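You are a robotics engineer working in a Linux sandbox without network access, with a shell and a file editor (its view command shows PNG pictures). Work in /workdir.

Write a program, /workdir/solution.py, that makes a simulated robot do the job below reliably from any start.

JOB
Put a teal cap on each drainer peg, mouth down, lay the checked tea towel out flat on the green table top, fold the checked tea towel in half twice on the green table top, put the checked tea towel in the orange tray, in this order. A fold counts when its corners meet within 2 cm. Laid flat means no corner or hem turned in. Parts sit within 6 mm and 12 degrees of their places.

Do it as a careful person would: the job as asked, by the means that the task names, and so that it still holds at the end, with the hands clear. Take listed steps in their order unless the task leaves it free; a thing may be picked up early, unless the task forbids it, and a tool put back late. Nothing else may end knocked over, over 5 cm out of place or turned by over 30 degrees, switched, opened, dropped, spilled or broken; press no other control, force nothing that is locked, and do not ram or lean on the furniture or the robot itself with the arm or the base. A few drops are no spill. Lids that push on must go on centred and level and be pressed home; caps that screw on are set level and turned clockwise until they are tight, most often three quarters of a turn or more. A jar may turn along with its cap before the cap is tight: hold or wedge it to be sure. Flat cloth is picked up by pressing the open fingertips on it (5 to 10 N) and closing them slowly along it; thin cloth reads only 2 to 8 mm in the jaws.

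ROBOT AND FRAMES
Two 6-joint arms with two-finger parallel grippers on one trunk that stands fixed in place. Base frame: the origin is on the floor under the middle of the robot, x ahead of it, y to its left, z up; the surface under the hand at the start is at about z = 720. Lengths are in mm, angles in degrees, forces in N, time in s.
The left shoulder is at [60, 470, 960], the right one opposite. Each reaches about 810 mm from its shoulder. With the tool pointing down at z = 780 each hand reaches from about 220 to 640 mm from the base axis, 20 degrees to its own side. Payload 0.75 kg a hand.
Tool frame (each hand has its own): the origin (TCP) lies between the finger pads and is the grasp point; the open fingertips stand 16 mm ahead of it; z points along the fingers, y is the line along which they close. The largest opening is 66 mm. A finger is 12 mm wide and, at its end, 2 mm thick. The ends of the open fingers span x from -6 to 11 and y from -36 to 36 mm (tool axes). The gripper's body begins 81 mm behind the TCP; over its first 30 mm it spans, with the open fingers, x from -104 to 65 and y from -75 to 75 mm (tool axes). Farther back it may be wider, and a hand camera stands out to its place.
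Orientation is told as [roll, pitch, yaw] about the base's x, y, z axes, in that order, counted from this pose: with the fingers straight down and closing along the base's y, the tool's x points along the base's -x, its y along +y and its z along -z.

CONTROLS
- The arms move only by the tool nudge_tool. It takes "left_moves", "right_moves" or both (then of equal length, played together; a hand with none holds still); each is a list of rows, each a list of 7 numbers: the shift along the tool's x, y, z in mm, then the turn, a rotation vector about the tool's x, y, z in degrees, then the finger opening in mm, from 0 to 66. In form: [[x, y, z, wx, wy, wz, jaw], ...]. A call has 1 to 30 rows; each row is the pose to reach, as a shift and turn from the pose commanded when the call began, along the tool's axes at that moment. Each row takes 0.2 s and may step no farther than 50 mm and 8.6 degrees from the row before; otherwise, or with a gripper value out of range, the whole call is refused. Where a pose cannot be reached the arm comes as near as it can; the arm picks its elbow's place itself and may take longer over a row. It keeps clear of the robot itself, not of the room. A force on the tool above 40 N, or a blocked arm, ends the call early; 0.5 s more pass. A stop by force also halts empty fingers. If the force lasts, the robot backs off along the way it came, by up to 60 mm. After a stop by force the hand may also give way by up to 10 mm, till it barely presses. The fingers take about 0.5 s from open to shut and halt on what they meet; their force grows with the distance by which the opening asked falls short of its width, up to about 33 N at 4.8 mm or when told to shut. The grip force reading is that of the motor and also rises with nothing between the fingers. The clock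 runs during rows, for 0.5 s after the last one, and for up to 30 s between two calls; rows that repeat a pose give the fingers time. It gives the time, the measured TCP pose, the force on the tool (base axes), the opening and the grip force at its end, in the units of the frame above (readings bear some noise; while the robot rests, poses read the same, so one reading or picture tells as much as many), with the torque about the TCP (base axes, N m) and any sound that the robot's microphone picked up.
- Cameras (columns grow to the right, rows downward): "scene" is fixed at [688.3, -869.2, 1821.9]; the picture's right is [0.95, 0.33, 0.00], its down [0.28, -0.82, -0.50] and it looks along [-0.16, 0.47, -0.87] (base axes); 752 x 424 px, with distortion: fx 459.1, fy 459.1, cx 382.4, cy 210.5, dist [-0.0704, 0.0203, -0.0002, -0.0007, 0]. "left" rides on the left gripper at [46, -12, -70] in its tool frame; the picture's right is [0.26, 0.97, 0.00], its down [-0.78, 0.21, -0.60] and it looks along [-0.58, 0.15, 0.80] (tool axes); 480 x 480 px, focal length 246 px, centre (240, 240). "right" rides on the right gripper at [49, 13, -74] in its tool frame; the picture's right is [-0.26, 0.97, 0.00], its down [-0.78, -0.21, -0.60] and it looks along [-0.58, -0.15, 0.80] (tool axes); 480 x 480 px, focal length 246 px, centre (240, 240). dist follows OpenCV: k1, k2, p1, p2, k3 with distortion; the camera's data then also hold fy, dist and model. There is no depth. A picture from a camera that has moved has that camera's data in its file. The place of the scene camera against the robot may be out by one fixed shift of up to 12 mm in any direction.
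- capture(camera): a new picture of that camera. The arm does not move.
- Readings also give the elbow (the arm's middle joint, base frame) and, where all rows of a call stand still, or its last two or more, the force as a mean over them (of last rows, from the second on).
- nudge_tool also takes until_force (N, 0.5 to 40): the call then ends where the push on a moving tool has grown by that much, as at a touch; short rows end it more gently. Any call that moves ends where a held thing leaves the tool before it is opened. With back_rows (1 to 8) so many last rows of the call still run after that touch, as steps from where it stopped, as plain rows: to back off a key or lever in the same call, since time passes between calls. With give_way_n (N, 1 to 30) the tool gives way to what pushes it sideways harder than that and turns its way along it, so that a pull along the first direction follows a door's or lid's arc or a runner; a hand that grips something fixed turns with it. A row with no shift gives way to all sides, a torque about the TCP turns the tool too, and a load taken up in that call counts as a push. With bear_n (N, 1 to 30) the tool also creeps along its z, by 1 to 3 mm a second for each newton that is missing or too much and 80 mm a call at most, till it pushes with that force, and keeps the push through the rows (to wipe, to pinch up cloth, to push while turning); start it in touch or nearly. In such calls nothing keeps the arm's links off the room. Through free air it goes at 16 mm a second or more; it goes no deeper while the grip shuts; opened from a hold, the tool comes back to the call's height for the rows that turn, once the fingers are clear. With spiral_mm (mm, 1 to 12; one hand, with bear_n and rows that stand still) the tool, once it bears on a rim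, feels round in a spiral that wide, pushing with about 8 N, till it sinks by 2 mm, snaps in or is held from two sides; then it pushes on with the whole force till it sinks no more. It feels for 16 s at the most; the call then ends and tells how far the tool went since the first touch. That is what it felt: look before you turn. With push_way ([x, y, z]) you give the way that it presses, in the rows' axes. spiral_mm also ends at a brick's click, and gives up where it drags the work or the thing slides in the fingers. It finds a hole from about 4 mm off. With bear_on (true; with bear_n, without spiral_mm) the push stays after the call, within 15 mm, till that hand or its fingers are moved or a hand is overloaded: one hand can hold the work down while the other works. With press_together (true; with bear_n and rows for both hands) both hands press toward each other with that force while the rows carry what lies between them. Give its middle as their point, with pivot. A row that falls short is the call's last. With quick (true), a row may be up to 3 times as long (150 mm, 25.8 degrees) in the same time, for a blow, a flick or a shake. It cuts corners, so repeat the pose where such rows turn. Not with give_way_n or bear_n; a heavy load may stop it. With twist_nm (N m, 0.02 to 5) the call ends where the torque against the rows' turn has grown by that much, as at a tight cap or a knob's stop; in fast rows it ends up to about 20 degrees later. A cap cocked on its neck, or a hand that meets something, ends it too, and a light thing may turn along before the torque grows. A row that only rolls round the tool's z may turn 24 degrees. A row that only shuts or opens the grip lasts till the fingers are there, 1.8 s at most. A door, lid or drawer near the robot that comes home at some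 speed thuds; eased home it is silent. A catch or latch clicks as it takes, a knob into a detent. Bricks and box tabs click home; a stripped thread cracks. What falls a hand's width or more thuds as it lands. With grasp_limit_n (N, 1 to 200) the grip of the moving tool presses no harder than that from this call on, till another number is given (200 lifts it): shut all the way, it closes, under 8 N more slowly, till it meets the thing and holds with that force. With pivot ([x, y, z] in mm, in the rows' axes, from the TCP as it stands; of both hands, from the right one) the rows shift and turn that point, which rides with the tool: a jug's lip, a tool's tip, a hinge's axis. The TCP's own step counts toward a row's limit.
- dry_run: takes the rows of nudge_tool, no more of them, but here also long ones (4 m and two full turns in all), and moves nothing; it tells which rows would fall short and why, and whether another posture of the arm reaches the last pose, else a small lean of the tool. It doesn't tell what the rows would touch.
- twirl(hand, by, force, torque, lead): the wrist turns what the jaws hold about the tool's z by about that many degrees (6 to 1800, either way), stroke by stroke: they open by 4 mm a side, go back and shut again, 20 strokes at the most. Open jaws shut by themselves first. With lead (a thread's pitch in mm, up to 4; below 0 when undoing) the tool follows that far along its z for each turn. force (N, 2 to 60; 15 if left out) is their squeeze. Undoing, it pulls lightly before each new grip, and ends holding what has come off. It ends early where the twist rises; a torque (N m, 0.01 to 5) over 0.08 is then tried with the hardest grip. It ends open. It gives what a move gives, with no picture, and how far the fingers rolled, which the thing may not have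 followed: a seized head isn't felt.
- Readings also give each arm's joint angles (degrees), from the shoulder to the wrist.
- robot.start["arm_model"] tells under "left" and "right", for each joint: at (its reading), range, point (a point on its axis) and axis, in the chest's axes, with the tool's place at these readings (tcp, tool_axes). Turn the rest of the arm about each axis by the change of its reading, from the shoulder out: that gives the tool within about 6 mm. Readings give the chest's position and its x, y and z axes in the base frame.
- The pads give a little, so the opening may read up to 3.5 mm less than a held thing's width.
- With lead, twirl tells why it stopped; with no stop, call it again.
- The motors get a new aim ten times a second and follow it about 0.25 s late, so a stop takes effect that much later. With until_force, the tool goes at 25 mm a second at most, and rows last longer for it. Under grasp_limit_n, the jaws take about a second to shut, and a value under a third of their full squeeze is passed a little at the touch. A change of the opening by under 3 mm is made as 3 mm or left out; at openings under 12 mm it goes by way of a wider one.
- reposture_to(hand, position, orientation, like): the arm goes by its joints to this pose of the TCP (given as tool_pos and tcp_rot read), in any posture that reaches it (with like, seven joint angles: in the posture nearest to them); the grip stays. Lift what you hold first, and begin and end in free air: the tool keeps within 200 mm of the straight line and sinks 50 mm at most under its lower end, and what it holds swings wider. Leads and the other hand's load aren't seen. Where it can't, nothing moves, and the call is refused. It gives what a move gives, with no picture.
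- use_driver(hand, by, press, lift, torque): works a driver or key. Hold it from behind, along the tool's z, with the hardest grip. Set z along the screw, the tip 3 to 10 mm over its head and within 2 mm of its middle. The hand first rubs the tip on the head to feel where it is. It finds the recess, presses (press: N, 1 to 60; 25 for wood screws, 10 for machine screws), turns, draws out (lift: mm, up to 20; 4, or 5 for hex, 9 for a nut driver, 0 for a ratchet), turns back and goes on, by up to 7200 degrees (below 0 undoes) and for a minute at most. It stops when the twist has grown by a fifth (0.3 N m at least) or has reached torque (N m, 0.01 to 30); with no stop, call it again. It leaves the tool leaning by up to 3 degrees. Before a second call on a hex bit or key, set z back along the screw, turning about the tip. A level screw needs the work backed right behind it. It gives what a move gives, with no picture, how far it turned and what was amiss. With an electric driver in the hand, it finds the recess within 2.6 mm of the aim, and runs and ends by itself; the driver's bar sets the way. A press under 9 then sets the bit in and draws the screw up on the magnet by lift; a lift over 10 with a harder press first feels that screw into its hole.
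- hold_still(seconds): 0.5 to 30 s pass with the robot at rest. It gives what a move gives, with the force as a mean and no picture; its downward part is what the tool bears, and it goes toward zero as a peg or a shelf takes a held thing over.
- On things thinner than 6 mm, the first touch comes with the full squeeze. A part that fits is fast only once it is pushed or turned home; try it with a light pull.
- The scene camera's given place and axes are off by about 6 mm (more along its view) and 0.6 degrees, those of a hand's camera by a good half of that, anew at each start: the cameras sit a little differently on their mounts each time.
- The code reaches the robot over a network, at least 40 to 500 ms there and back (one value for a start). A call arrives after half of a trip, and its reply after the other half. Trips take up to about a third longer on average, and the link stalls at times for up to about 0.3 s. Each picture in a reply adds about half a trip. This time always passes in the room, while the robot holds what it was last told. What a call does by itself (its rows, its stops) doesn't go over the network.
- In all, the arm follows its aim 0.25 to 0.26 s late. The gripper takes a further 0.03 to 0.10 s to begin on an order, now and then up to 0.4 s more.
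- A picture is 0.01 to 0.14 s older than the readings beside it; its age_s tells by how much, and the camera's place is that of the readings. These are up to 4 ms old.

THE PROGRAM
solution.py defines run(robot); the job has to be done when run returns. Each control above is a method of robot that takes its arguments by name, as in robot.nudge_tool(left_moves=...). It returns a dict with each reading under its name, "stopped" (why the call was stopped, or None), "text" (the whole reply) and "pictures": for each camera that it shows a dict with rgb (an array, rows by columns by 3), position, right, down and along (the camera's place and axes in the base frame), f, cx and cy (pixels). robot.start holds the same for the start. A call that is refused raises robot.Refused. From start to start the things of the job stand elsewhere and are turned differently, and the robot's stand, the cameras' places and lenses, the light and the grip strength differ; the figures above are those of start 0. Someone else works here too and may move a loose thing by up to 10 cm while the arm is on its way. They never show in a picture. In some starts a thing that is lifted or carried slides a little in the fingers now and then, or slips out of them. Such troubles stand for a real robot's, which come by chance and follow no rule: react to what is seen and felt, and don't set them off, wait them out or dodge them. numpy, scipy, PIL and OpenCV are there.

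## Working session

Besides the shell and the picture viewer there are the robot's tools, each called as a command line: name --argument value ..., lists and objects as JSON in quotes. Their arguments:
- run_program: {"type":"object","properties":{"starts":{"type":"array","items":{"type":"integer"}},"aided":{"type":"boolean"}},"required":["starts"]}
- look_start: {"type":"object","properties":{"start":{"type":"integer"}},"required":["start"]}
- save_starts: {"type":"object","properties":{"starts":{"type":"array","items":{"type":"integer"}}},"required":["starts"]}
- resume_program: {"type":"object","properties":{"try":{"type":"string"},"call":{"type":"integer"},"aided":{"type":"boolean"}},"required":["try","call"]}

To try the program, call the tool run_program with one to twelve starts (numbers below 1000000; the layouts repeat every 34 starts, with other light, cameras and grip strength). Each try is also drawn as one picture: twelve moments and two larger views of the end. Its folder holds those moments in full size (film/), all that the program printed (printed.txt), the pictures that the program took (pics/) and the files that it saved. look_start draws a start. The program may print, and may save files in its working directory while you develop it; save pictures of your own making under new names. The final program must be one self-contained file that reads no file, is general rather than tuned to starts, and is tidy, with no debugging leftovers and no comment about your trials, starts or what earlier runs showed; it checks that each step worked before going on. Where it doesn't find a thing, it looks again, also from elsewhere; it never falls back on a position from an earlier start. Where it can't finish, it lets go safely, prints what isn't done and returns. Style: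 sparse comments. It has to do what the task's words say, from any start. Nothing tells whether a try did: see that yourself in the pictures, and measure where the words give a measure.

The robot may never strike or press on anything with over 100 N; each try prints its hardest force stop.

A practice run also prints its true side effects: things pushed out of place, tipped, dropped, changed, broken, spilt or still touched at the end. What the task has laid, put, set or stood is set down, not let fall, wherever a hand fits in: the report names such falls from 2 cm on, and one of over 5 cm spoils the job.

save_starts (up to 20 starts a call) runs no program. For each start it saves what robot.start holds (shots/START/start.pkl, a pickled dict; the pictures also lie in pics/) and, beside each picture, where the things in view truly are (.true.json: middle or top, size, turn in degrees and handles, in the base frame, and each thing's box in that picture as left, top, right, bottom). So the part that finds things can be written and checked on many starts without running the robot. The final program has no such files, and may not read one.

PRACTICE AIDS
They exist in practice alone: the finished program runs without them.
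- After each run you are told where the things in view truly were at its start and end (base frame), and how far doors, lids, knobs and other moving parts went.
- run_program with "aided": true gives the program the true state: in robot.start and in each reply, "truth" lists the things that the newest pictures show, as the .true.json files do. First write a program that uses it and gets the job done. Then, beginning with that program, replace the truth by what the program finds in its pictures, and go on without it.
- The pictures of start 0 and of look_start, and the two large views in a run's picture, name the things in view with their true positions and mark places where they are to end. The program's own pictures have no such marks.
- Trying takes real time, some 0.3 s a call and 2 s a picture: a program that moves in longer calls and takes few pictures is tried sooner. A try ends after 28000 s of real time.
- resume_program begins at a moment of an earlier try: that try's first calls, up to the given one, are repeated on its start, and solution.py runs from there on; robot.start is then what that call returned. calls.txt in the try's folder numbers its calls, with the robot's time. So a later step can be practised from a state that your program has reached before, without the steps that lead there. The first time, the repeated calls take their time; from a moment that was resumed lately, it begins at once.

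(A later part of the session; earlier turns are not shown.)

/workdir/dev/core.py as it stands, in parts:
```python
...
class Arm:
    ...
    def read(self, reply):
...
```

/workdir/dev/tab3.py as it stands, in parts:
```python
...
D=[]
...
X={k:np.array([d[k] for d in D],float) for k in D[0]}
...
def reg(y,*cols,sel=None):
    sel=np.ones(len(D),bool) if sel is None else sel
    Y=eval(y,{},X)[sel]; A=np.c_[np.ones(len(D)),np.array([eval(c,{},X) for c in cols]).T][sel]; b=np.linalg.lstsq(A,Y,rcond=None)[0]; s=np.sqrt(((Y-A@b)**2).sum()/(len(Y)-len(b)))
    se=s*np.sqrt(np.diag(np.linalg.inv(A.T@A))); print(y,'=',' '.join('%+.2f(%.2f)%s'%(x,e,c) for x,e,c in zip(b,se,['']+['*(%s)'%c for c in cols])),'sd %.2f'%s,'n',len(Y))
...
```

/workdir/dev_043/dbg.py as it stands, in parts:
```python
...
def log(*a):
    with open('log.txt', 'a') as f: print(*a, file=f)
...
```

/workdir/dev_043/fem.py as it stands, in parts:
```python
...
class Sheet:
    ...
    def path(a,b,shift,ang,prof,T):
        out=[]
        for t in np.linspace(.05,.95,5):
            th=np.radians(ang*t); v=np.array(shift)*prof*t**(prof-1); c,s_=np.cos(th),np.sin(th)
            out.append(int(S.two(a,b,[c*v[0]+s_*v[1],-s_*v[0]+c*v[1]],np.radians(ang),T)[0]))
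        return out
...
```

```bash
cd /workdir && cat dev/cloth.py
```

```text
# ---------------------------------------------------------------- towel

TOWEL = np.array([463., 316.])
STRIP, PACKET = TOWEL * [1, .5], TOWEL / 2
CLOTH_Z = 722.
NEAREST = 278.


class Cloth:
    """The towel's footprint on the table."""

    def __init__(self, views, rig, z=CLOTH_Z, checked=.03):
        self.plan = plan = Plan(rig.outline(), 10, 1.5)
        verdicts = plan.vote(views, lambda v: np.where(v.pale, 1., -1. * (v.green | v.wood | v.orange)), z)
        checks = plan.vote(views, lambda v: v.blue * 2. - 1, z) > 0
        self.known = (verdicts != 0) & (depth_inside(plan.points, rig.outline()) > 0)
        self.known &= depth_inside(plan.points, rectangle(rig.board, BOARD_SIZE)) < -4
        pale = morph(self.known & (verdicts > 0), cv2.MORPH_OPEN, 1)
        patches = [blob for blob in blobs(pale, 200) if checks[blob].mean() >= checked]
        self.mask = np.zeros_like(pale)
        if patches:
            gaps = distance_transform_edt(~patches[0]) * plan.step
            self.mask = binary_fill_holes(np.any([blob for blob in patches if gaps[blob].min() < 90], 0))
        self.bare = self.known & (verdicts < 0) & ~self.mask
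        self.points = plan.points[self.mask]
        self.area = len(self.points) * plan.step ** 2

    def fit(self, size):
        return self.plan.fit(self.mask * 1. - self.bare, size)

    def fills(self, size):
        depth = depth_inside(self.plan.points, rectangle(self.fit(size), size))
        astray = (self.mask & (depth < -22)) | (self.bare & (depth > 22))
        return astray.sum() * self.plan.step ** 2 < 100 and self.area > .6 * size.prod()

    def change(self, earlier):
        lost = self.bare & morph(earlier.mask, cv2.MORPH_ERODE, 5)
        return lost.sum() * self.plan.step ** 2

    def corners(self, angle):
        """The outermost points along the diagonals, in the order of rectangle(); NaN where one is not in plain view."""
        found = []
        for diagonal in rectangle(np.array([0, 0, angle]), (2, 2)):
            reach = self.points @ unit(diagonal)
            corner = self.points[reach > reach.max() - 1.5].mean(0)
            around = norm(self.plan.points - corner) < 9
            found.append(corner if self.known[around].mean() > .85 else [np.nan] * 2)
        return np.array(found)

    def corner_near(self, guess, diagonal, within):
        """The outermost point along the diagonal, if it is in plain view and that near the guess."""
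        points = self.points[norm(self.points - guess) < 70]
        if len(points):
            reach = points @ unit(diagonal)
            corner = points[reach > reach.max() - 1.5].mean(0)
            if norm(corner - guess) < within and self.known[norm(self.plan.points - corner) < 5].mean() > .9:
                return corner
        return None

    def edge(self, start, way):
        line = start + np.arange(0, 80, .5)[:, None] * way
        return line[np.argmax(self.plan.at(self.mask * 1., line) < .5)]


class Spatula:
    """A hand held aslant, one finger above the other, so that the lower one can get under cloth."""

    def __init__(self, hands, side):
        self.hands, self.side, self.arm = hands, side, hands[side]
        self.sign = 1 if side == 'right' else -1
        self.floor = TABLE_Z

    def way(self, spot, wish, margin=10):
        """The direction nearest to the wish in which the wrist lets the fingers point."""
        outward = bearing(spot - self.arm.shoulder[:2])
        return heading(self.sign * max(self.sign * bearing(wish), self.sign * outward + margin))

    def at(self, spot, height, way, slope, flip=0., opening=0.):
        """The pose with the lower fingertip at that height; flip rolls the camera from the near side over the top."""
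        for slope in np.arange(slope, 90, .5):
            T = pose(UP, bearing(way) - 90 * self.sign, 0, self.sign * (90 - slope))
            T = T @ nudged([0, 0, 0, 0, 0, self.sign * flip])
            T[:3, 3] = at_height(spot, self.floor + height) + (opening / 2 * np.sign(T[2, 1]) + 3 * T[2, 1]) * T[:3, 1]
            if apply(T, BODY)[:, 2].min() > self.floor + 8:
                break
        return self.arm.eased(T, UP)

    def feel_table(self, spot, *stance):
        self.hands.follow({self.side: [self.at(spot, h, *stance) for h in (30, 9)]}, 15, settle=2)
        self.hands.press({self.side: self.at(spot, -2, *stance)}, 2)
        self.floor += self.arm.tip()[2, 3] - self.at(spot, 0, *stance)[2, 3]

    def clamp(self, spot, low, high, way, slope):
        """Brings the upper finger down on the lower one, which rises from low to high meanwhile; gives the opening."""
        jaws = np.linspace(self.arm.jaw, 0, 7)[1:]
        path = [self.at(spot, h, way, slope, 0, w) for h, w in zip(np.linspace(low, high, 7)[1:], jaws)]
        self.hands.drag({self.side: path}, {self.side: 0}, {self.side: jaws})
        self.hands.set_jaws({self.side: 0}, free=False, grasp_limit_n=200)
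        self.arm.jaw = 0
        return self.arm.width

    def scoop(self, spot, way, depth, height, slope, opening, climb=2.5):
        """Skims the table to get under a crease, raises it till the layers hang along the fingers, and shuts."""
        self.hands.move(self.side, self.at(spot - 40 * way, 60, way, 45, 0, opening), jaw=opening)
        self.feel_table(spot - 11 * way, way, slope, 0, opening)
        skim = [(d, climb * (max(d, 0) / depth) ** 2 - .5) for d in np.linspace(-8, depth, 8)]
        rise = np.linspace(skim[-1], (depth + 3, height), 5)[1:]
        for part in (skim, rise):
            path = [self.at(spot + d * way, h, way, slope, 0, opening) for d, h in part]
            self.hands.drag({self.side: path}, {self.side: 0})
            peek('scoop', self, path[-1])
        return self.clamp(spot + rise[-1, 0] * way, height, height + 2, way, slope)

    def let_go(self, spot, way):
        self.hands.set_jaws({self.side: 30}, 2)
        self.hands.follow({self.side: [self.at(spot - back * way, height, way, slope, 0, 30)
                                       for back, height, slope in ((15, 14, 38), (45, 80, 55))]}, 12)


class Towel:
    def __init__(self, hands, rig):
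        self.hands, self.rig = hands, rig
        self.middle = None
        self.left, self.right = (Spatula(hands, side) for side in SIDES)

    def free_y(self):
        """The middle of the room that the spread towel needs beside the draining board."""
        return rectangle(self.rig.board, BOARD_SIZE)[:, 1].max() + 325

    def glance(self):
        return Cloth([self.rig.look(name) for name in ('scene', *SIDES)], self.rig)

    def inspect(self, enough=lambda cloth: True):
        """Looks at the towel with both hands, from more places until the footprint is good enough."""
        views = []
        if self.middle is None:
            cloth = Cloth([self.rig.look('scene')], self.rig)
            self.middle = cloth.points.mean(0) if cloth.area else self.rig.table[:2] + [-100, 350]
        for back, apart, z, yaw in ((60, 140, 900, 0), (0, 210, 930, 40), (110, 170, 1000, -30)):
            x, y = np.clip(self.middle[0] - back, 320, 480), np.clip(self.middle[1], -40, 400)
            spots = {'left': [x, y + apart, z], 'right': [x, min(y - apart, -60), z]}
            self.hands.follow({s: [self.hands[s].eased(pose(spots[s], yaw * k, -10))] for s, k in zip(SIDES, (-1, 1))},
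                              40, {s: 66 for s in SIDES})
            views += [self.rig.look(name) for name in ('scene', *SIDES)]
            cloth = Cloth(views, self.rig)
            if cloth.area > 5000:
                self.middle = cloth.points.mean(0)
                if enough(cloth):
                    return cloth
        if cloth.area < 5000:
            raise Trouble('the towel is not in sight')
        return cloth

    def folds(self):
        """How often the towel is folded, going by its footprint; None if that has no such shape."""
        def count(cloth):
            return next((i for i, size in enumerate((TOWEL, STRIP, PACKET)) if cloth.fills(size)), None)

        return count(self.inspect(lambda cloth: count(cloth) is not None))

    def approach(self, cloth, goals, opening):
        """Brings the hands just over their goals; backs off if the towel no longer lies as it did."""
        self.hands.follow({s: [shifted(T, 80 * UP), shifted(T, 28 * UP)] for s, T in goals.items()},
                          jaws={s: opening for s in goals})
        if self.glance().change(cloth) < 1200:
            self.hands.follow({s: [shifted(T, 10 * UP)] for s, T in goals.items()}, 8, settle=1.5 if opening else 4)
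            return True
        self.hands.rise(goals, 70)
        return False

    def glide(self, cloth, paths):
        """Slides the towel under the closed fingertips."""
        starts = {s: path[0] for s, path in paths.items()}
        if self.approach(cloth, starts, 0):
            self.hands.press(starts, 4)
            self.hands.drag(paths, dict.fromkeys(paths, 4))
            self.hands.rise(paths, 70)

    def swivel(self, cloth, place, goal, spot, early=0.):
        """Turns and shifts the towel to the goal with two fingertips that draw it taut between them."""
        t = np.linspace(0, 1, 30)[:, None]
        angles = place[2] + t[:, 0] * (goal[2] - place[2])
        u, centres = heading(angles).T, place[:2] + t * (1 + early * (1 - t)) * (goal[:2] - place[:2])
        paths = {}
        for side, k in zip(SIDES, (1, -1)):
            spots = itertools.product(np.arange(spot[0], 20, -5), spot[1] * np.array([1, 1.12, 1.25, .8]))
            tracks = [centres + k * (1 + .02 * t) * (a * u + b * across(u))
                      for a, b in sorted(spots, key=lambda other: norm(np.subtract(other, spot)))]
            tracks = [p for p in tracks if p[:, 0].min() > NEAREST and norm(p - self.hands[side].shoulder[:2]).max() < 692]
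            if not tracks:
                raise Trouble('the towel is out of reach')
            paths[side] = [self.hands[side].eased(pose(at_height(p, CLOTH_Z), angle - angles.mean()))
                           for p, angle in zip(tracks[0], angles)]
        self.glide(cloth, paths)
        self.middle = goal[:2]

    def smooth(self, cloth, corners, i, slack):
        """Draws the side from corner i to the next one out to its length."""
        way = unit(corners[(i + 1) % 4] - corners[i])
        ends = [(corners[i], -way), (corners[(i + 1) % 4], way)]
        if i % 2:
            jobs = dict(zip(SIDES, sorted(ends, key=lambda end: -end[0][1])))
        else:
            jobs = {'left' if i else 'right': max(ends, key=lambda end: end[0][0])}
        paths = {}
        for side, (corner, outward) in jobs.items():
            spots = corner + 25 * across(way) + np.linspace(-30, slack / len(jobs) - 24, 8)[:, None] * outward
            paths[side] = [self.hands[side].eased(pose(at_height(p, CLOTH_Z))) for p in spots]
        self.glide(cloth, paths)

    def lay_flat(self):
        goal = np.array([450., self.free_y(), 90])
        for _ in range(8):
            cloth = self.inspect()
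            place = cloth.fit(TOWEL)
            place[2] = wrap(place[2] - 50, 180) + 50
            if place[2] < 15 and (place[:2] - 135 * heading(place[2]) - 100 * heading(place[2] + 90))[0] < NEAREST:
                self.swivel(cloth, place, goal + [15, 25, place[2] - 50], (170, 115), .5)
                continue
            if abs(place[2] - 90) > 15 or norm(place[:2] - goal[:2]) > 40 or rectangle(place, TOWEL)[2, 0] < NEAREST:
                self.swivel(cloth, place, goal, (170, 100 if place[2] < 90 else -100), .8)
                continue
            cloth, corners = self.outline(TOWEL, cloth)
            slack = np.tile(TOWEL[::-1], 2) - norm(np.roll(corners, -1, 0) - corners)
            if slack.max() < 20:
                return
            self.smooth(cloth, corners, slack.argmax(), slack.max())
        raise Trouble('the towel does not come to lie flat')

    def grip(self, side, spot, yaw, lean=0., z=CLOTH_Z):
        T = pose(at_height(spot, z), yaw, lean)
        return self.hands[side].eased(T, T[:3, 1])

    def pinch(self, grips, force):
        for _ in range(3):
            self.hands.press(grips, force)
            rows = int(max(self.hands[s].width for s in grips) / 5) + 1
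            if not self.hands.set_jaws({s: 0 for s in grips}, rows, free=False, grasp_limit_n=200)['stopped']:
                break
            for side in grips:
                self.hands[side].jaw = min(self.hands[side].width, 66)
        for side in grips:
            self.hands[side].jaw = 0
        return self.holding(grips)

    def holding(self, sides):
        return all(self.hands[s].width > 1 for s in sides)

    def check_hold(self, sides):
        if not self.holding(sides):
            raise Trouble('the towel has slipped out of the fingers')

    def unpinch(self, grips, opening):
        """Spreads the gathered cloth again and lifts the hands off it."""
        self.hands.press(grips, 4)
        self.hands.set_jaws({s: opening for s in grips}, 8, free=False)
        self.hands.rise(grips, 70)

    def lift(self, grips, height):
        self.hands.follow({s: [self.hands[s].eased(shifted(T, h * UP)) for h in np.linspace(40, height, 4)]
                           for s, T in grips.items()}, 15)

    def drape(self, holds, end, way, slope, opening, floor=TABLE_Z):
        """Lowers the hanging cloth while moving along the way, so that it trails and lies down with its fold at the end."""
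        def at(side, back, height, tilt):
            offset, yaw, lean = holds[side]
            R = turn(at_height(across(way), 0) * tilt) @ pose([0, 0, 0], yaw, lean)[:3, :3]
            return self.hands[side].eased(frame(at_height(end + offset - back * way, floor + height), R))

        tilt = slope[-1][2]
        self.hands.follow({s: [at(s, *slope[0])] for s in holds}, 20)
        self.hands.follow({s: [at(s, *spot) for spot in slope[1:]] for s in holds}, 15)
        jaws = [*np.linspace(0, opening, 9)[1:], opening]
        paths = {s: [at(s, -w / 2, 14 + w / 2 * np.sin(np.radians(tilt)), tilt) for w in jaws] for s in holds}
        self.hands.send({s: self.hands[s].aims(self.hands[s].joint_path(p)) for s, p in paths.items()},
                        {s: jaws for s in holds})
        self.hands.follow({s: [at(s, -opening / 2 - 10, 80, tilt / 2)] for s in holds}, 15)
        self.middle = end - way * slope[0][0] * .4

    def outline(self, size, cloth=None):
        """The footprint and its corners: near right, far right, far left, near left."""
        def plain(cloth):
            return np.isfinite(cloth.corners(wrap(cloth.fit(size)[2], 90))).all()

        if cloth is None or not plain(cloth):
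            cloth = self.inspect(plain)
        place = cloth.fit(size)
        angle = wrap(place[2], 90)
        fitted = rectangle([*place[:2], angle], size if abs(place[2]) < 45 else size[::-1])
        corners = cloth.corners(angle)
        return cloth, np.where(np.isfinite(corners), corners, fitted)

    def fold_lengthwise(self):
        """Pinches both ends of the long middle line, lifts, and lays the two hanging halves down together."""
        for _ in range(4):
            cloth, corners = self.outline(TOWEL)
            v = unit((corners[2:] - corners[:2]).mean(0))
            centre = corners.mean(0)
            half = (corners[2:] - corners[:2]).mean(0) @ v / 2 - 22
            grips = {s: self.grip(s, centre + k * half * v, bearing(v) - 90 - 90 * k) for s, k in zip(SIDES, (1, -1))}
            if not self.approach(cloth, grips, 44):
                continue
            if not self.pinch(grips, 7):
                self.unpinch(grips, 44)
                continue
            self.lift(grips, 190)
            self.check_hold(grips)
            holds = {s: (np.array([0, k * (half + 3)]), -90 * k, 0) for s, k in zip(SIDES, (1, -1))}
            self.drape(holds, np.array([328., self.free_y()]), heading(180),
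                       [(275, 185, 0), (260, 162, 0), (150, 115, 5), (85, 80, 15), (20, 35, 25), (0, 14, 25)], 44)
            return
        raise Trouble('the towel cannot be pinched')

    def fold_once(self):
        if self.folds() != 1:
            self.lay_flat()
            self.fold_lengthwise()
            if self.folds() != 1:
                raise Trouble('the first fold has not come out')
```

```bash
cd /workdir && tail -42 runs/068_start262/log.txt | cut -c1-260; cat dev/x11.py | head -120
```

```text
144 inspect flat [470, 92] top 11 [309, 317, 449, 442, 569, 518]
157 inspect flat [455, 74] top 7 [315, 314, 461, 454, 571, 539]
161 inspect flat [455, 74] top 7 [315, 314, 461, 454, 571, 539]
161 folds 0
165 inspect flat [455, 74] top 7 [315, 314, 461, 454, 571, 539]
169 inspect flat [455, 74] top 7 [315, 314, 461, 454, 571, 539]
178 pinch [(2.2, [3, -1, 2, 17]), (2.9, [-1, 0, 0, 6])]
187 inspect strip [476, 75, 2] 90 top 16 gaps [-15, 1] [-14, -1] len 463
187 folds 1
191 inspect strip [476, 75, 2] 90 top 16 gaps [-15, 1] [-14, -1] len 463
191 folds 1
195 inspect strip [476, 75, 2] 90 top 16 gaps [-15, 1] [-14, -1] len 463
208 inspect strip [548, 92, 2] 161 top 16 gaps [-15, 1] [-14, -2] len 461
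220 inspect strip [548, 92, 2] 161 top 16 gaps [-15, 1] [-14, -2] len 461
FOUND None theta -19 corner [6, 6] bend [12, -149] [[0, 0, 1], [14, 2, 3]]
  scoop floor -0.9 miss [0.9, -0.8, -0.1] F [-5, -6, 5] [[0, 0, 1], [14, 2, 3]]
  scoop floor -0.9 miss [-0.7, -2.4, -7.0] F [0, -2, -6] [[0, 0, 1], [14, 2, 3]]
  crease [[0, 0, 1], [13, 1, 3]] 1.9
  raised [[-1, -1, 1], [13, -1, 4]] 65.9
  lead [[1, 0, 1], [1, -1, 2], [-3, 0, -3]] [[6, -1, 18], [17, -6, 25]]
  clamped [[10, 0, 21], [23, -3, 31]] 2.6
  lifted [[10, -3, 59], [24, -6, 67]] flap 26.5 [32, 4, -17] 258
  high guess [3, 1] found [2, -6] end [-3, -158]
  mirror [36.7, 35.5, 117.3] {'k': -1}
  low was [1, -6] found [2, 1] u -19
      f 266 calls 1 z 742 miss [3.1, 3.2, 3.1] Fz 3.1
  down [[0, -14, 27], [-20, -15, 33], [-15, 0, 1]] tip [-25, -31] swing -1
  open [[0, -12, 25], [-19, -11, 30], [-15, -1, 1]]
  laid [[2, -9, 3], [-15, -4, 4], [-15, -1, 1]]
284 inspect at [540, 110, 2] [[8, 1, -1], [-7, 2, 2], [7, -8, 1], [-7, 5, -1]] open 0.27 top 35 max 19
284 folds 2
291 inspect at [540, 110, 2] [[8, 1, -1], [-7, 2, 2], [7, -8, 1], [-7, 5, -1]] open 0.27 top 35 max 19
304 inspect at [469, 222, 2] [[0, 8, -1], [-2, -8, 2], [7, 6, 1], [-4, -6, -1]] open 0.27 top 28 max 17
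PACKET [-2, -6] 73 [[1, -7, 3], [-15, -2, 4], [-15, 0, 1]]
  scoop floor -0.9 miss [5.1, -3.3, -1.6] F [-7, -8, 6] [[1, -7, 3], [-15, -3, 4], [-16, -1, 1]]
  scoop floor -0.9 miss [-2.0, -2.9, -12.8] F [8, 6, -9] [[2, -6, 3], [-15, -2, 4], [-15, 1, 1]]
  taken [[2, -6, 3], [-15, -2, 4], [-15, 1, 1]] 2.6 [-139, 631]
  rim [[-4, -6, 4], [-18, -2, 4], [-15, 1, 1]] 2.6 [-65, 261]
  in [[-13, 0, 9], [-23, -1, 8], [-17, 3, 5]] 2.6 [-69, 111]
  end [[-13, 0, 9], [-23, -1, 8], [-17, 3, 5]] 65.9 [-69, 111] 0.9062252235011072 True
337 take_stock ([], 0, [[419, -501, 759], [419, -449, 759], [417, -400, 759], [419, -348, 759], [420, -299, 759]])
END 502.0 at [542, -292, 7] [[0, 13, -2], [2, -10, 1], [0, 0, 2], [-2, -4, -2]] open 0.27 top 35 max 23

VARIANTS = eval(open('/workdir/dev/variants.txt').read())
V = dict(k=-1); V.update(VARIANTS.get(START, {}))
SHOTS = []; S = {}
def shot(cam, at=None, r=80, v=None):
    v = v or S['rig'].look(cam); im = v.rgb
    if at is not None:
        u, w = np.clip(v.project(np.array(at, float)).astype(int), 0, im.shape[1::-1]); im = cv2.copyMakeBorder(im, 200, 200, 200, 200, 0)[w + 200 - r:w + 200 + r, u + 200 - r:u + 200 + r]
    SHOTS.append(cv2.resize(np.clip(im * (85 / v.felt_bright), 0, 255).astype(np.uint8), (240, 240), interpolation=cv2.INTER_CUBIC if at is not None else cv2.INTER_AREA))
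    save('strip', np.hstack(SHOTS))
def tc():
    t = SPY[0].towel()
    return np.array(t['own_corners']) + [*S['rig'].board[:2] - SPY[0].board, -720] if t else np.zeros((4, 3))
def rel(P, o, u): return None if P is None else ri((np.array(P)[..., :2] - o[:2]) @ np.array([u, across(u)]).T)
def near(): C = tc()[S['i'][:2]]; return [a + [round(z)] for a, z in zip(rel(C, S['o'], S['u']), C[:, 2])]
def stack(u): C = tc()[S['i']]; return [a + [round(z)] for a, z in zip(rel(C, C[3], u), C[:, 2])][:3]
def peek(tag, who, *a):
    if tag == 'force':
        who.force = np.array(a[0].get(who.side + '_mean force', a[0][who.side + '_ft_force']))
    elif tag == 'trouble':
        log('TROUBLE', SPY[0].n, ' | '.join(l.strip() for l in traceback.format_exc().split('\n') if l.strip().startswith('File') or not l.startswith(' '))[-330:].replace('File "solution.py", ', ''))
    elif tag == 'found':
        S['rig'] = who.rig; C = tc(); S['u'] = a[2]; S['i'] = np.argsort(C[:, :2] @ a[2]); S['o'] = C[S['i'][0]]; S['stage'] = 1
        log('FOUND', VARIANTS.get(START), 'theta', ri(bearing(a[2])), 'corner', rel(a[0], S['o'], a[2]), 'bend', rel(a[1], S['o'], a[2]), near())
    elif tag == 'scoop':
        T = who.arm.tip(); shot(who.side, apply(T, [0, who.arm.width / 2 * -np.sign(T[2, 1]), 0]), 90)
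        log('  scoop floor', round(who.floor - 720, 1), 'miss', fmt(T[:3, 3] - a[0][:3, 3]), 'F', ri(who.arm.force), near() if S['stage'] == 1 else stack(S['u']))
    elif tag == 'lead':
        S.setdefault('L', []).append(ri(who.arm.tip()[:3, 3] - a[0][:3, 3]))
        if len(S['L']) in (2, 3, 4, 6): shot('left', who.arm.tip()[:3, 3], 170)
        if len(S['L']) == 6: log('  lead', S.pop('L')[:3], near())
    elif tag in ('crease', 'raised', 'clamped'):
        shot(who.side, who.arm.tip()[:3, 3], 170); log(' ', tag, near(), who.arm.width)
    elif tag == 'lifted':
        shot('left', v=a[0]); T = who.arm.tip(); log(' ', tag, near(), 'flap', a[1] and round(a[1], 1), ri((tc()[S['i'][0]] + [0, 0, 720] - T[:3, 3]) @ T[:3, :3]), SPY[0].n)
    elif tag == 'mirror':
        log('  mirror', fmt(a), V)
    elif tag == 'high':
        true = tc()[S['i'][3]]; log('  high guess', rel(a[0], true, S['u']), 'found', rel(a[1], true, S['u']), 'end', rel(a[2], true, S['u']))
    elif tag == 'low':
        true = tc()[S['i'][3]]; S['u'] = a[2]; log('  low was', rel(a[0], true, S['u']), 'found', rel(a[1], true, S['u']), 'u', ri(bearing(a[2])))
    elif tag in ('down', 'open', 'laid'):
        if who.side == 'right': return
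        shot('left'); T = who.arm.tip(); log(' ', tag, stack(S['u']), *(['tip', rel(T[:2, 3], tc()[S['i'][3]], S['u']), 'swing', ri(bearing(T[:2, 0]) - bearing(S['u']))] if tag == 'down' else []))
    elif tag == 'packet':
        S['stage'] = 2; S['u'] = a[1]; log('PACKET', ri(a[0]), ri(bearing(a[1])), stack(a[1]))
    else:
        shot('right'); S['u'] = heading(90) if tag != 'taken' else S['u']; log(' ', tag, stack(S['u']), who.arm.width, ri(tc()[:, :2].mean(0) - S['rig'].tray[:2]), *a)
```

```bash
cd /workdir && export OMP_NUM_THREADS=1 && cat > dev/tab4.py <<'E'
import sys; sys.path.insert(0,'/workdir/dev')
import tab3
from tab3 import *
for d in D:
    L=open('/workdir/runs/%03d_start%d/log.txt'%(d['run'],d['s'])).read()
    g=lambda p:eval(re.findall(p,L)[-1])
    try:
        lf=g(r'flap \S+ (\[.*?\])'); d['cx'],d['cy'],d['cz']=lf
        tip=g(r'tip (\[.*?\]) swing'); d['ta'],d['tx']=tip
        f=re.findall(r'low was (\[.*?\]) found (None|\[.*?\])',L); f=eval(f[-1][1]) or eval(f[-1][0]); d['fa'],d['fx']=f
        dn=np.array(g(r'  down (\[\[.*?\]\])')); d['dx']=dn[0,1]; d['dz']=dn[0,2]
        op=np.array(g(r'  open (\[\[.*?\]\])')); d['ox']=op[0,1]
        la=np.array(g(r'  laid (\[\[.*?\]\])')); d['lix']=la[1,1]; d['l3x']=la[2,1]; d['l3a']=la[2,0]
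        d['cw']=float(re.findall(r'clamped \[\[.*?\]\] (\S+)',L)[-1])
        d['ok']=1
    except Exception as e:
        d['ok']=0
D[:]=[d for d in D if d['ok'] and d['run']>=61]
X.clear(); X.update({k:np.array([d[k] for d in D],float) for k in D[0]})
if __name__=='__main__':
    for k in 'lx dx ox cx cy cz tx fx ta fa dz'.split(): print(k,'%.1f sd %.1f'%(X[k].mean(),X[k].std()))
    reg('lx','cz'); reg('lx','tx'); reg('lx','fx'); reg('lx','cz','tx'); reg('lx','cz','fx');reg('lx','cz','fx','flap'); reg('lx','dx'); reg('dx','cz','tx');reg('tx','fx'); reg('lx-dx','dz','flap','cz')
    reg('ex','lx'); reg('ei','li','lx','lix');reg('ei','li'); reg('gap','li','lx');reg('lix','lx')
    for d in sorted(D,key=lambda d:d['lx']): print(d['run'],d['s'],'lx',d['lx'],'lix',d['lix'],'dx',d['dx'],'cz',d['cz'],'tx',d['tx'],'fx',d['fx'],'lo li',d['lo'],d['li'],'end',d['eo'],d['ei'],d['ex'],'gap %.0f'%d['gap'])
E
python3 dev/tab4.py
```

```text
lx -5.0 sd 3.5
dx -14.6 sd 2.8
ox -9.0 sd 3.0
cx 26.8 sd 3.5
cy 6.0 sd 2.2
cz -22.1 sd 2.7
tx -30.8 sd 1.8
fx 0.9 sd 1.4
ta -32.3 sd 4.5
fa -2.6 sd 2.5
dz 30.7 sd 3.9
lx = -22.07(3.60) -0.77(0.16)*(cz) sd 2.94 n 47
lx = +21.47(7.86) +0.86(0.25)*(tx) sd 3.23 n 47
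lx = -5.45(0.62) +0.51(0.36)*(fx) sd 3.54 n 47
lx = +5.41(6.45) -0.80(0.13)*(cz) +0.91(0.19)*(tx) sd 2.41 n 47
lx = -22.95(3.52) -0.79(0.16)*(cz) +0.58(0.29)*(fx) sd 2.85 n 47
lx = -39.14(7.91) -1.09(0.20)*(cz) +0.65(0.28)*(fx) +0.35(0.15)*(flap) sd 2.73 n 47
lx = +7.63(2.10) +0.87(0.14)*(dx) sd 2.67 n 47
dx = -1.20(5.93) -0.42(0.12)*(cz) +0.74(0.18)*(tx) sd 2.22 n 47
tx = -31.72(0.22) +0.95(0.13)*(fx) sd 1.28 n 47
lx-dx = -20.73(5.62) +0.55(0.09)*(dz) +0.34(0.10)*(flap) -0.17(0.14)*(cz) sd 1.80 n 47
ex = +9.79(0.69) +0.87(0.11)*(lx) sd 2.72 n 47
ei = +2.67(3.22) +1.23(0.23)*(li) +0.59(0.34)*(lx) -0.77(0.36)*(lix) sd 5.41 n 47
ei = +0.23(2.98) +1.21(0.23)*(li) sd 5.56 n 47
gap = +10.75(2.58) -0.70(0.19)*(li) +0.27(0.19)*(lx) sd 4.62 n 47
lix = +2.61(0.56) +0.72(0.09)*(lx) sd 2.23 n 47
62 247 lx -11 lix -5 dx -17 cz -21 tx -35 fx -2 lo li 4 -10 end -8 -9 4 gap 14
63 254 lx -11 lix -1 dx -14 cz -19 tx -31 fx 0 lo li 2 -10 end -11 -12 5 gap 13
61 224 lx -10 lix -6 dx -16 cz -18 tx -29 fx 3 lo li 3 -13 end -12 -19 1 gap 19
61 225 lx -10 lix -5 dx -18 cz -19 tx -32 fx 1 lo li 4 -13 end -10 -12 -1 gap 14
62 242 lx -10 lix -9 dx -22 cz -16 tx -35 fx -2 lo li -1 -16 end -9 -16 -6 gap 18
63 252 lx -10 lix -2 dx -19 cz -22 tx -33 fx 2 lo li 5 -12 end -12 -24 2 gap 24
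62 243 lx -9 lix -5 dx -15 cz -20 tx -30 fx 0 lo li 0 -15 end -18 -21 3 gap 21
68 260 lx -9 lix -3 dx -14 cz -22 tx -31 fx 1 lo li 5 -11 end -10 -11 2 gap 16
68 261 lx -9 lix -7 dx -17 cz -20 tx -33 fx 0 lo li 3 -6 end -7 -7 -1 gap 9
68 262 lx -9 lix -4 dx -14 cz -17 tx -31 fx 1 lo li 2 -15 end -13 -23 0 gap 23
61 233 lx -8 lix -1 dx -20 cz -23 tx -33 fx 1 lo li 3 -11 end -13 -13 6 gap 15
62 244 lx -8 lix 0 dx -18 cz -23 tx -32 fx 0 lo li 4 -14 end -11 -13 4 gap 16
68 267 lx -8 lix -2 dx -14 cz -23 tx -30 fx 0 lo li 2 -14 end -9 -12 3 gap 15
61 229 lx -6 lix 0 dx -15 cz -20 tx -30 fx 3 lo li 1 -16 end -12 -16 3 gap 16
61 234 lx -6 lix -5 dx -15 cz -21 tx -32 fx 0 lo li -3 -22 end -9 -13 0 gap 14
61 235 lx -6 lix -3 dx -17 cz -19 tx -30 fx 1 lo li 3 -12 end -9 -9 5 gap 13
62 236 lx -6 lix -2 dx -12 cz -24 tx -31 fx 2 lo li 5 -10 end -3 -9 3 gap 17
63 249 lx -6 lix 0 dx -18 cz -23 tx -34 fx -1 lo li 4 -9 end -10 -10 7 gap 14
63 250 lx -6 lix 0 dx -17 cz -22 tx -32 fx -1 lo li 1 -15 end -20 -22 10 gap 23
63 256 lx -6 lix -5 dx -17 cz -22 tx -30 fx 1 lo li 2 -11 end -10 -11 0 gap 13
68 271 lx -6 lix -2 dx -13 cz -21 tx -32 fx 0 lo li 4 -9 end -9 -9 6 gap 12
61 226 lx -5 lix -5 dx -17 cz -22 tx -31 fx 0 lo li 2 -15 end 4 -1 -1 gap 21
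61 228 lx -5 lix 0 dx -16 cz -21 tx -31 fx 2 lo li 4 -16 end -19 -32 5 gap 32
61 230 lx -5 lix -2 dx -17 cz -23 tx -32 fx 0 lo li 0 -17 end -25 -28 5 gap 28
61 231 lx -5 lix 0 dx -14 cz -24 tx -30 fx 3 lo li 1 -15 end -17 -28 5 gap 28
62 240 lx -5 lix 4 dx -14 cz -26 tx -32 fx 0 lo li 6 -10 end -8 -20 4 gap 22
63 258 lx -5 lix -2 dx -14 cz -22 tx -27 fx 4 lo li 4 -12 end -17 -22 8 gap 22
68 263 lx -5 lix 0 dx -16 cz -24 tx -30 fx 2 lo li 3 -13 end -11 -14 6 gap 15
68 265 lx -5 lix -2 dx -14 cz -21 tx -29 fx 1 lo li 2 -13 end -12 -13 4 gap 15
62 238 lx -4 lix 0 dx -12 cz -21 tx -30 fx 2 lo li 1 -13 end -10 -13 7 gap 15
62 239 lx -4 lix -2 dx -14 cz -22 tx -31 fx 2 lo li 0 -14 end -18 -23 5 gap 23
68 269 lx -4 lix -5 dx -12 cz -22 tx -32 fx -1 lo li 5 -5 end -9 -9 5 gap 11
61 232 lx -3 lix 1 dx -12 cz -23 tx -31 fx 1 lo li 1 -12 end -13 -13 10 gap 17
63 251 lx -3 lix 3 dx -13 cz -21 tx -31 fx 0 lo li 0 -12 end -12 -12 9 gap 15
63 255 lx -3 lix 0 dx -10 cz -22 tx -29 fx 2 lo li 1 -12 end -10 -10 9 gap 14
62 245 lx -2 lix 2 dx -16 cz -26 tx -30 fx 2 lo li 4 -10 end -13 -12 13 gap 19
63 253 lx -2 lix 0 dx -14 cz -18 tx -28 fx 3 lo li 2 -12 end -10 -13 10 gap 15
63 259 lx -2 lix 4 dx -13 cz -23 tx -28 fx 4 lo li -2 -16 end -23 -27 9 gap 28
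63 248 lx -1 lix 1 dx -12 cz -21 tx -29 fx 1 lo li 1 -9 end -11 -11 9 gap 15
63 257 lx -1 lix 2 dx -15 cz -26 tx -31 fx 0 lo li 1 -12 end -11 -12 8 gap 14
68 264 lx -1 lix 1 dx -13 cz -26 tx -32 fx 0 lo li 4 -10 end -15 -12 12 gap 20
68 266 lx -1 lix 5 dx -10 cz -27 tx -30 fx 1 lo li 6 -8 end 1 -8 11 gap 21
68 270 lx 0 lix 3 dx -11 cz -25 tx -30 fx 2 lo li 1 -11 end -13 -12 10 gap 17
61 227 lx 1 lix 3 dx -13 cz -29 tx -32 fx 0 lo li -6 -20 end -24 -28 10 gap 29
62 246 lx 1 lix 0 dx -11 cz -21 tx -28 fx 3 lo li -4 -13 end -12 -14 8 gap 15
68 268 lx 2 lix 4 dx -8 cz -27 tx -33 fx -1 lo li 7 -2 end 3 0 9 gap 20
62 237 lx 3 lix 7 dx -12 cz -22 tx -26 fx 1 lo li -6 -15 end -13 -15 11 gap 17
```

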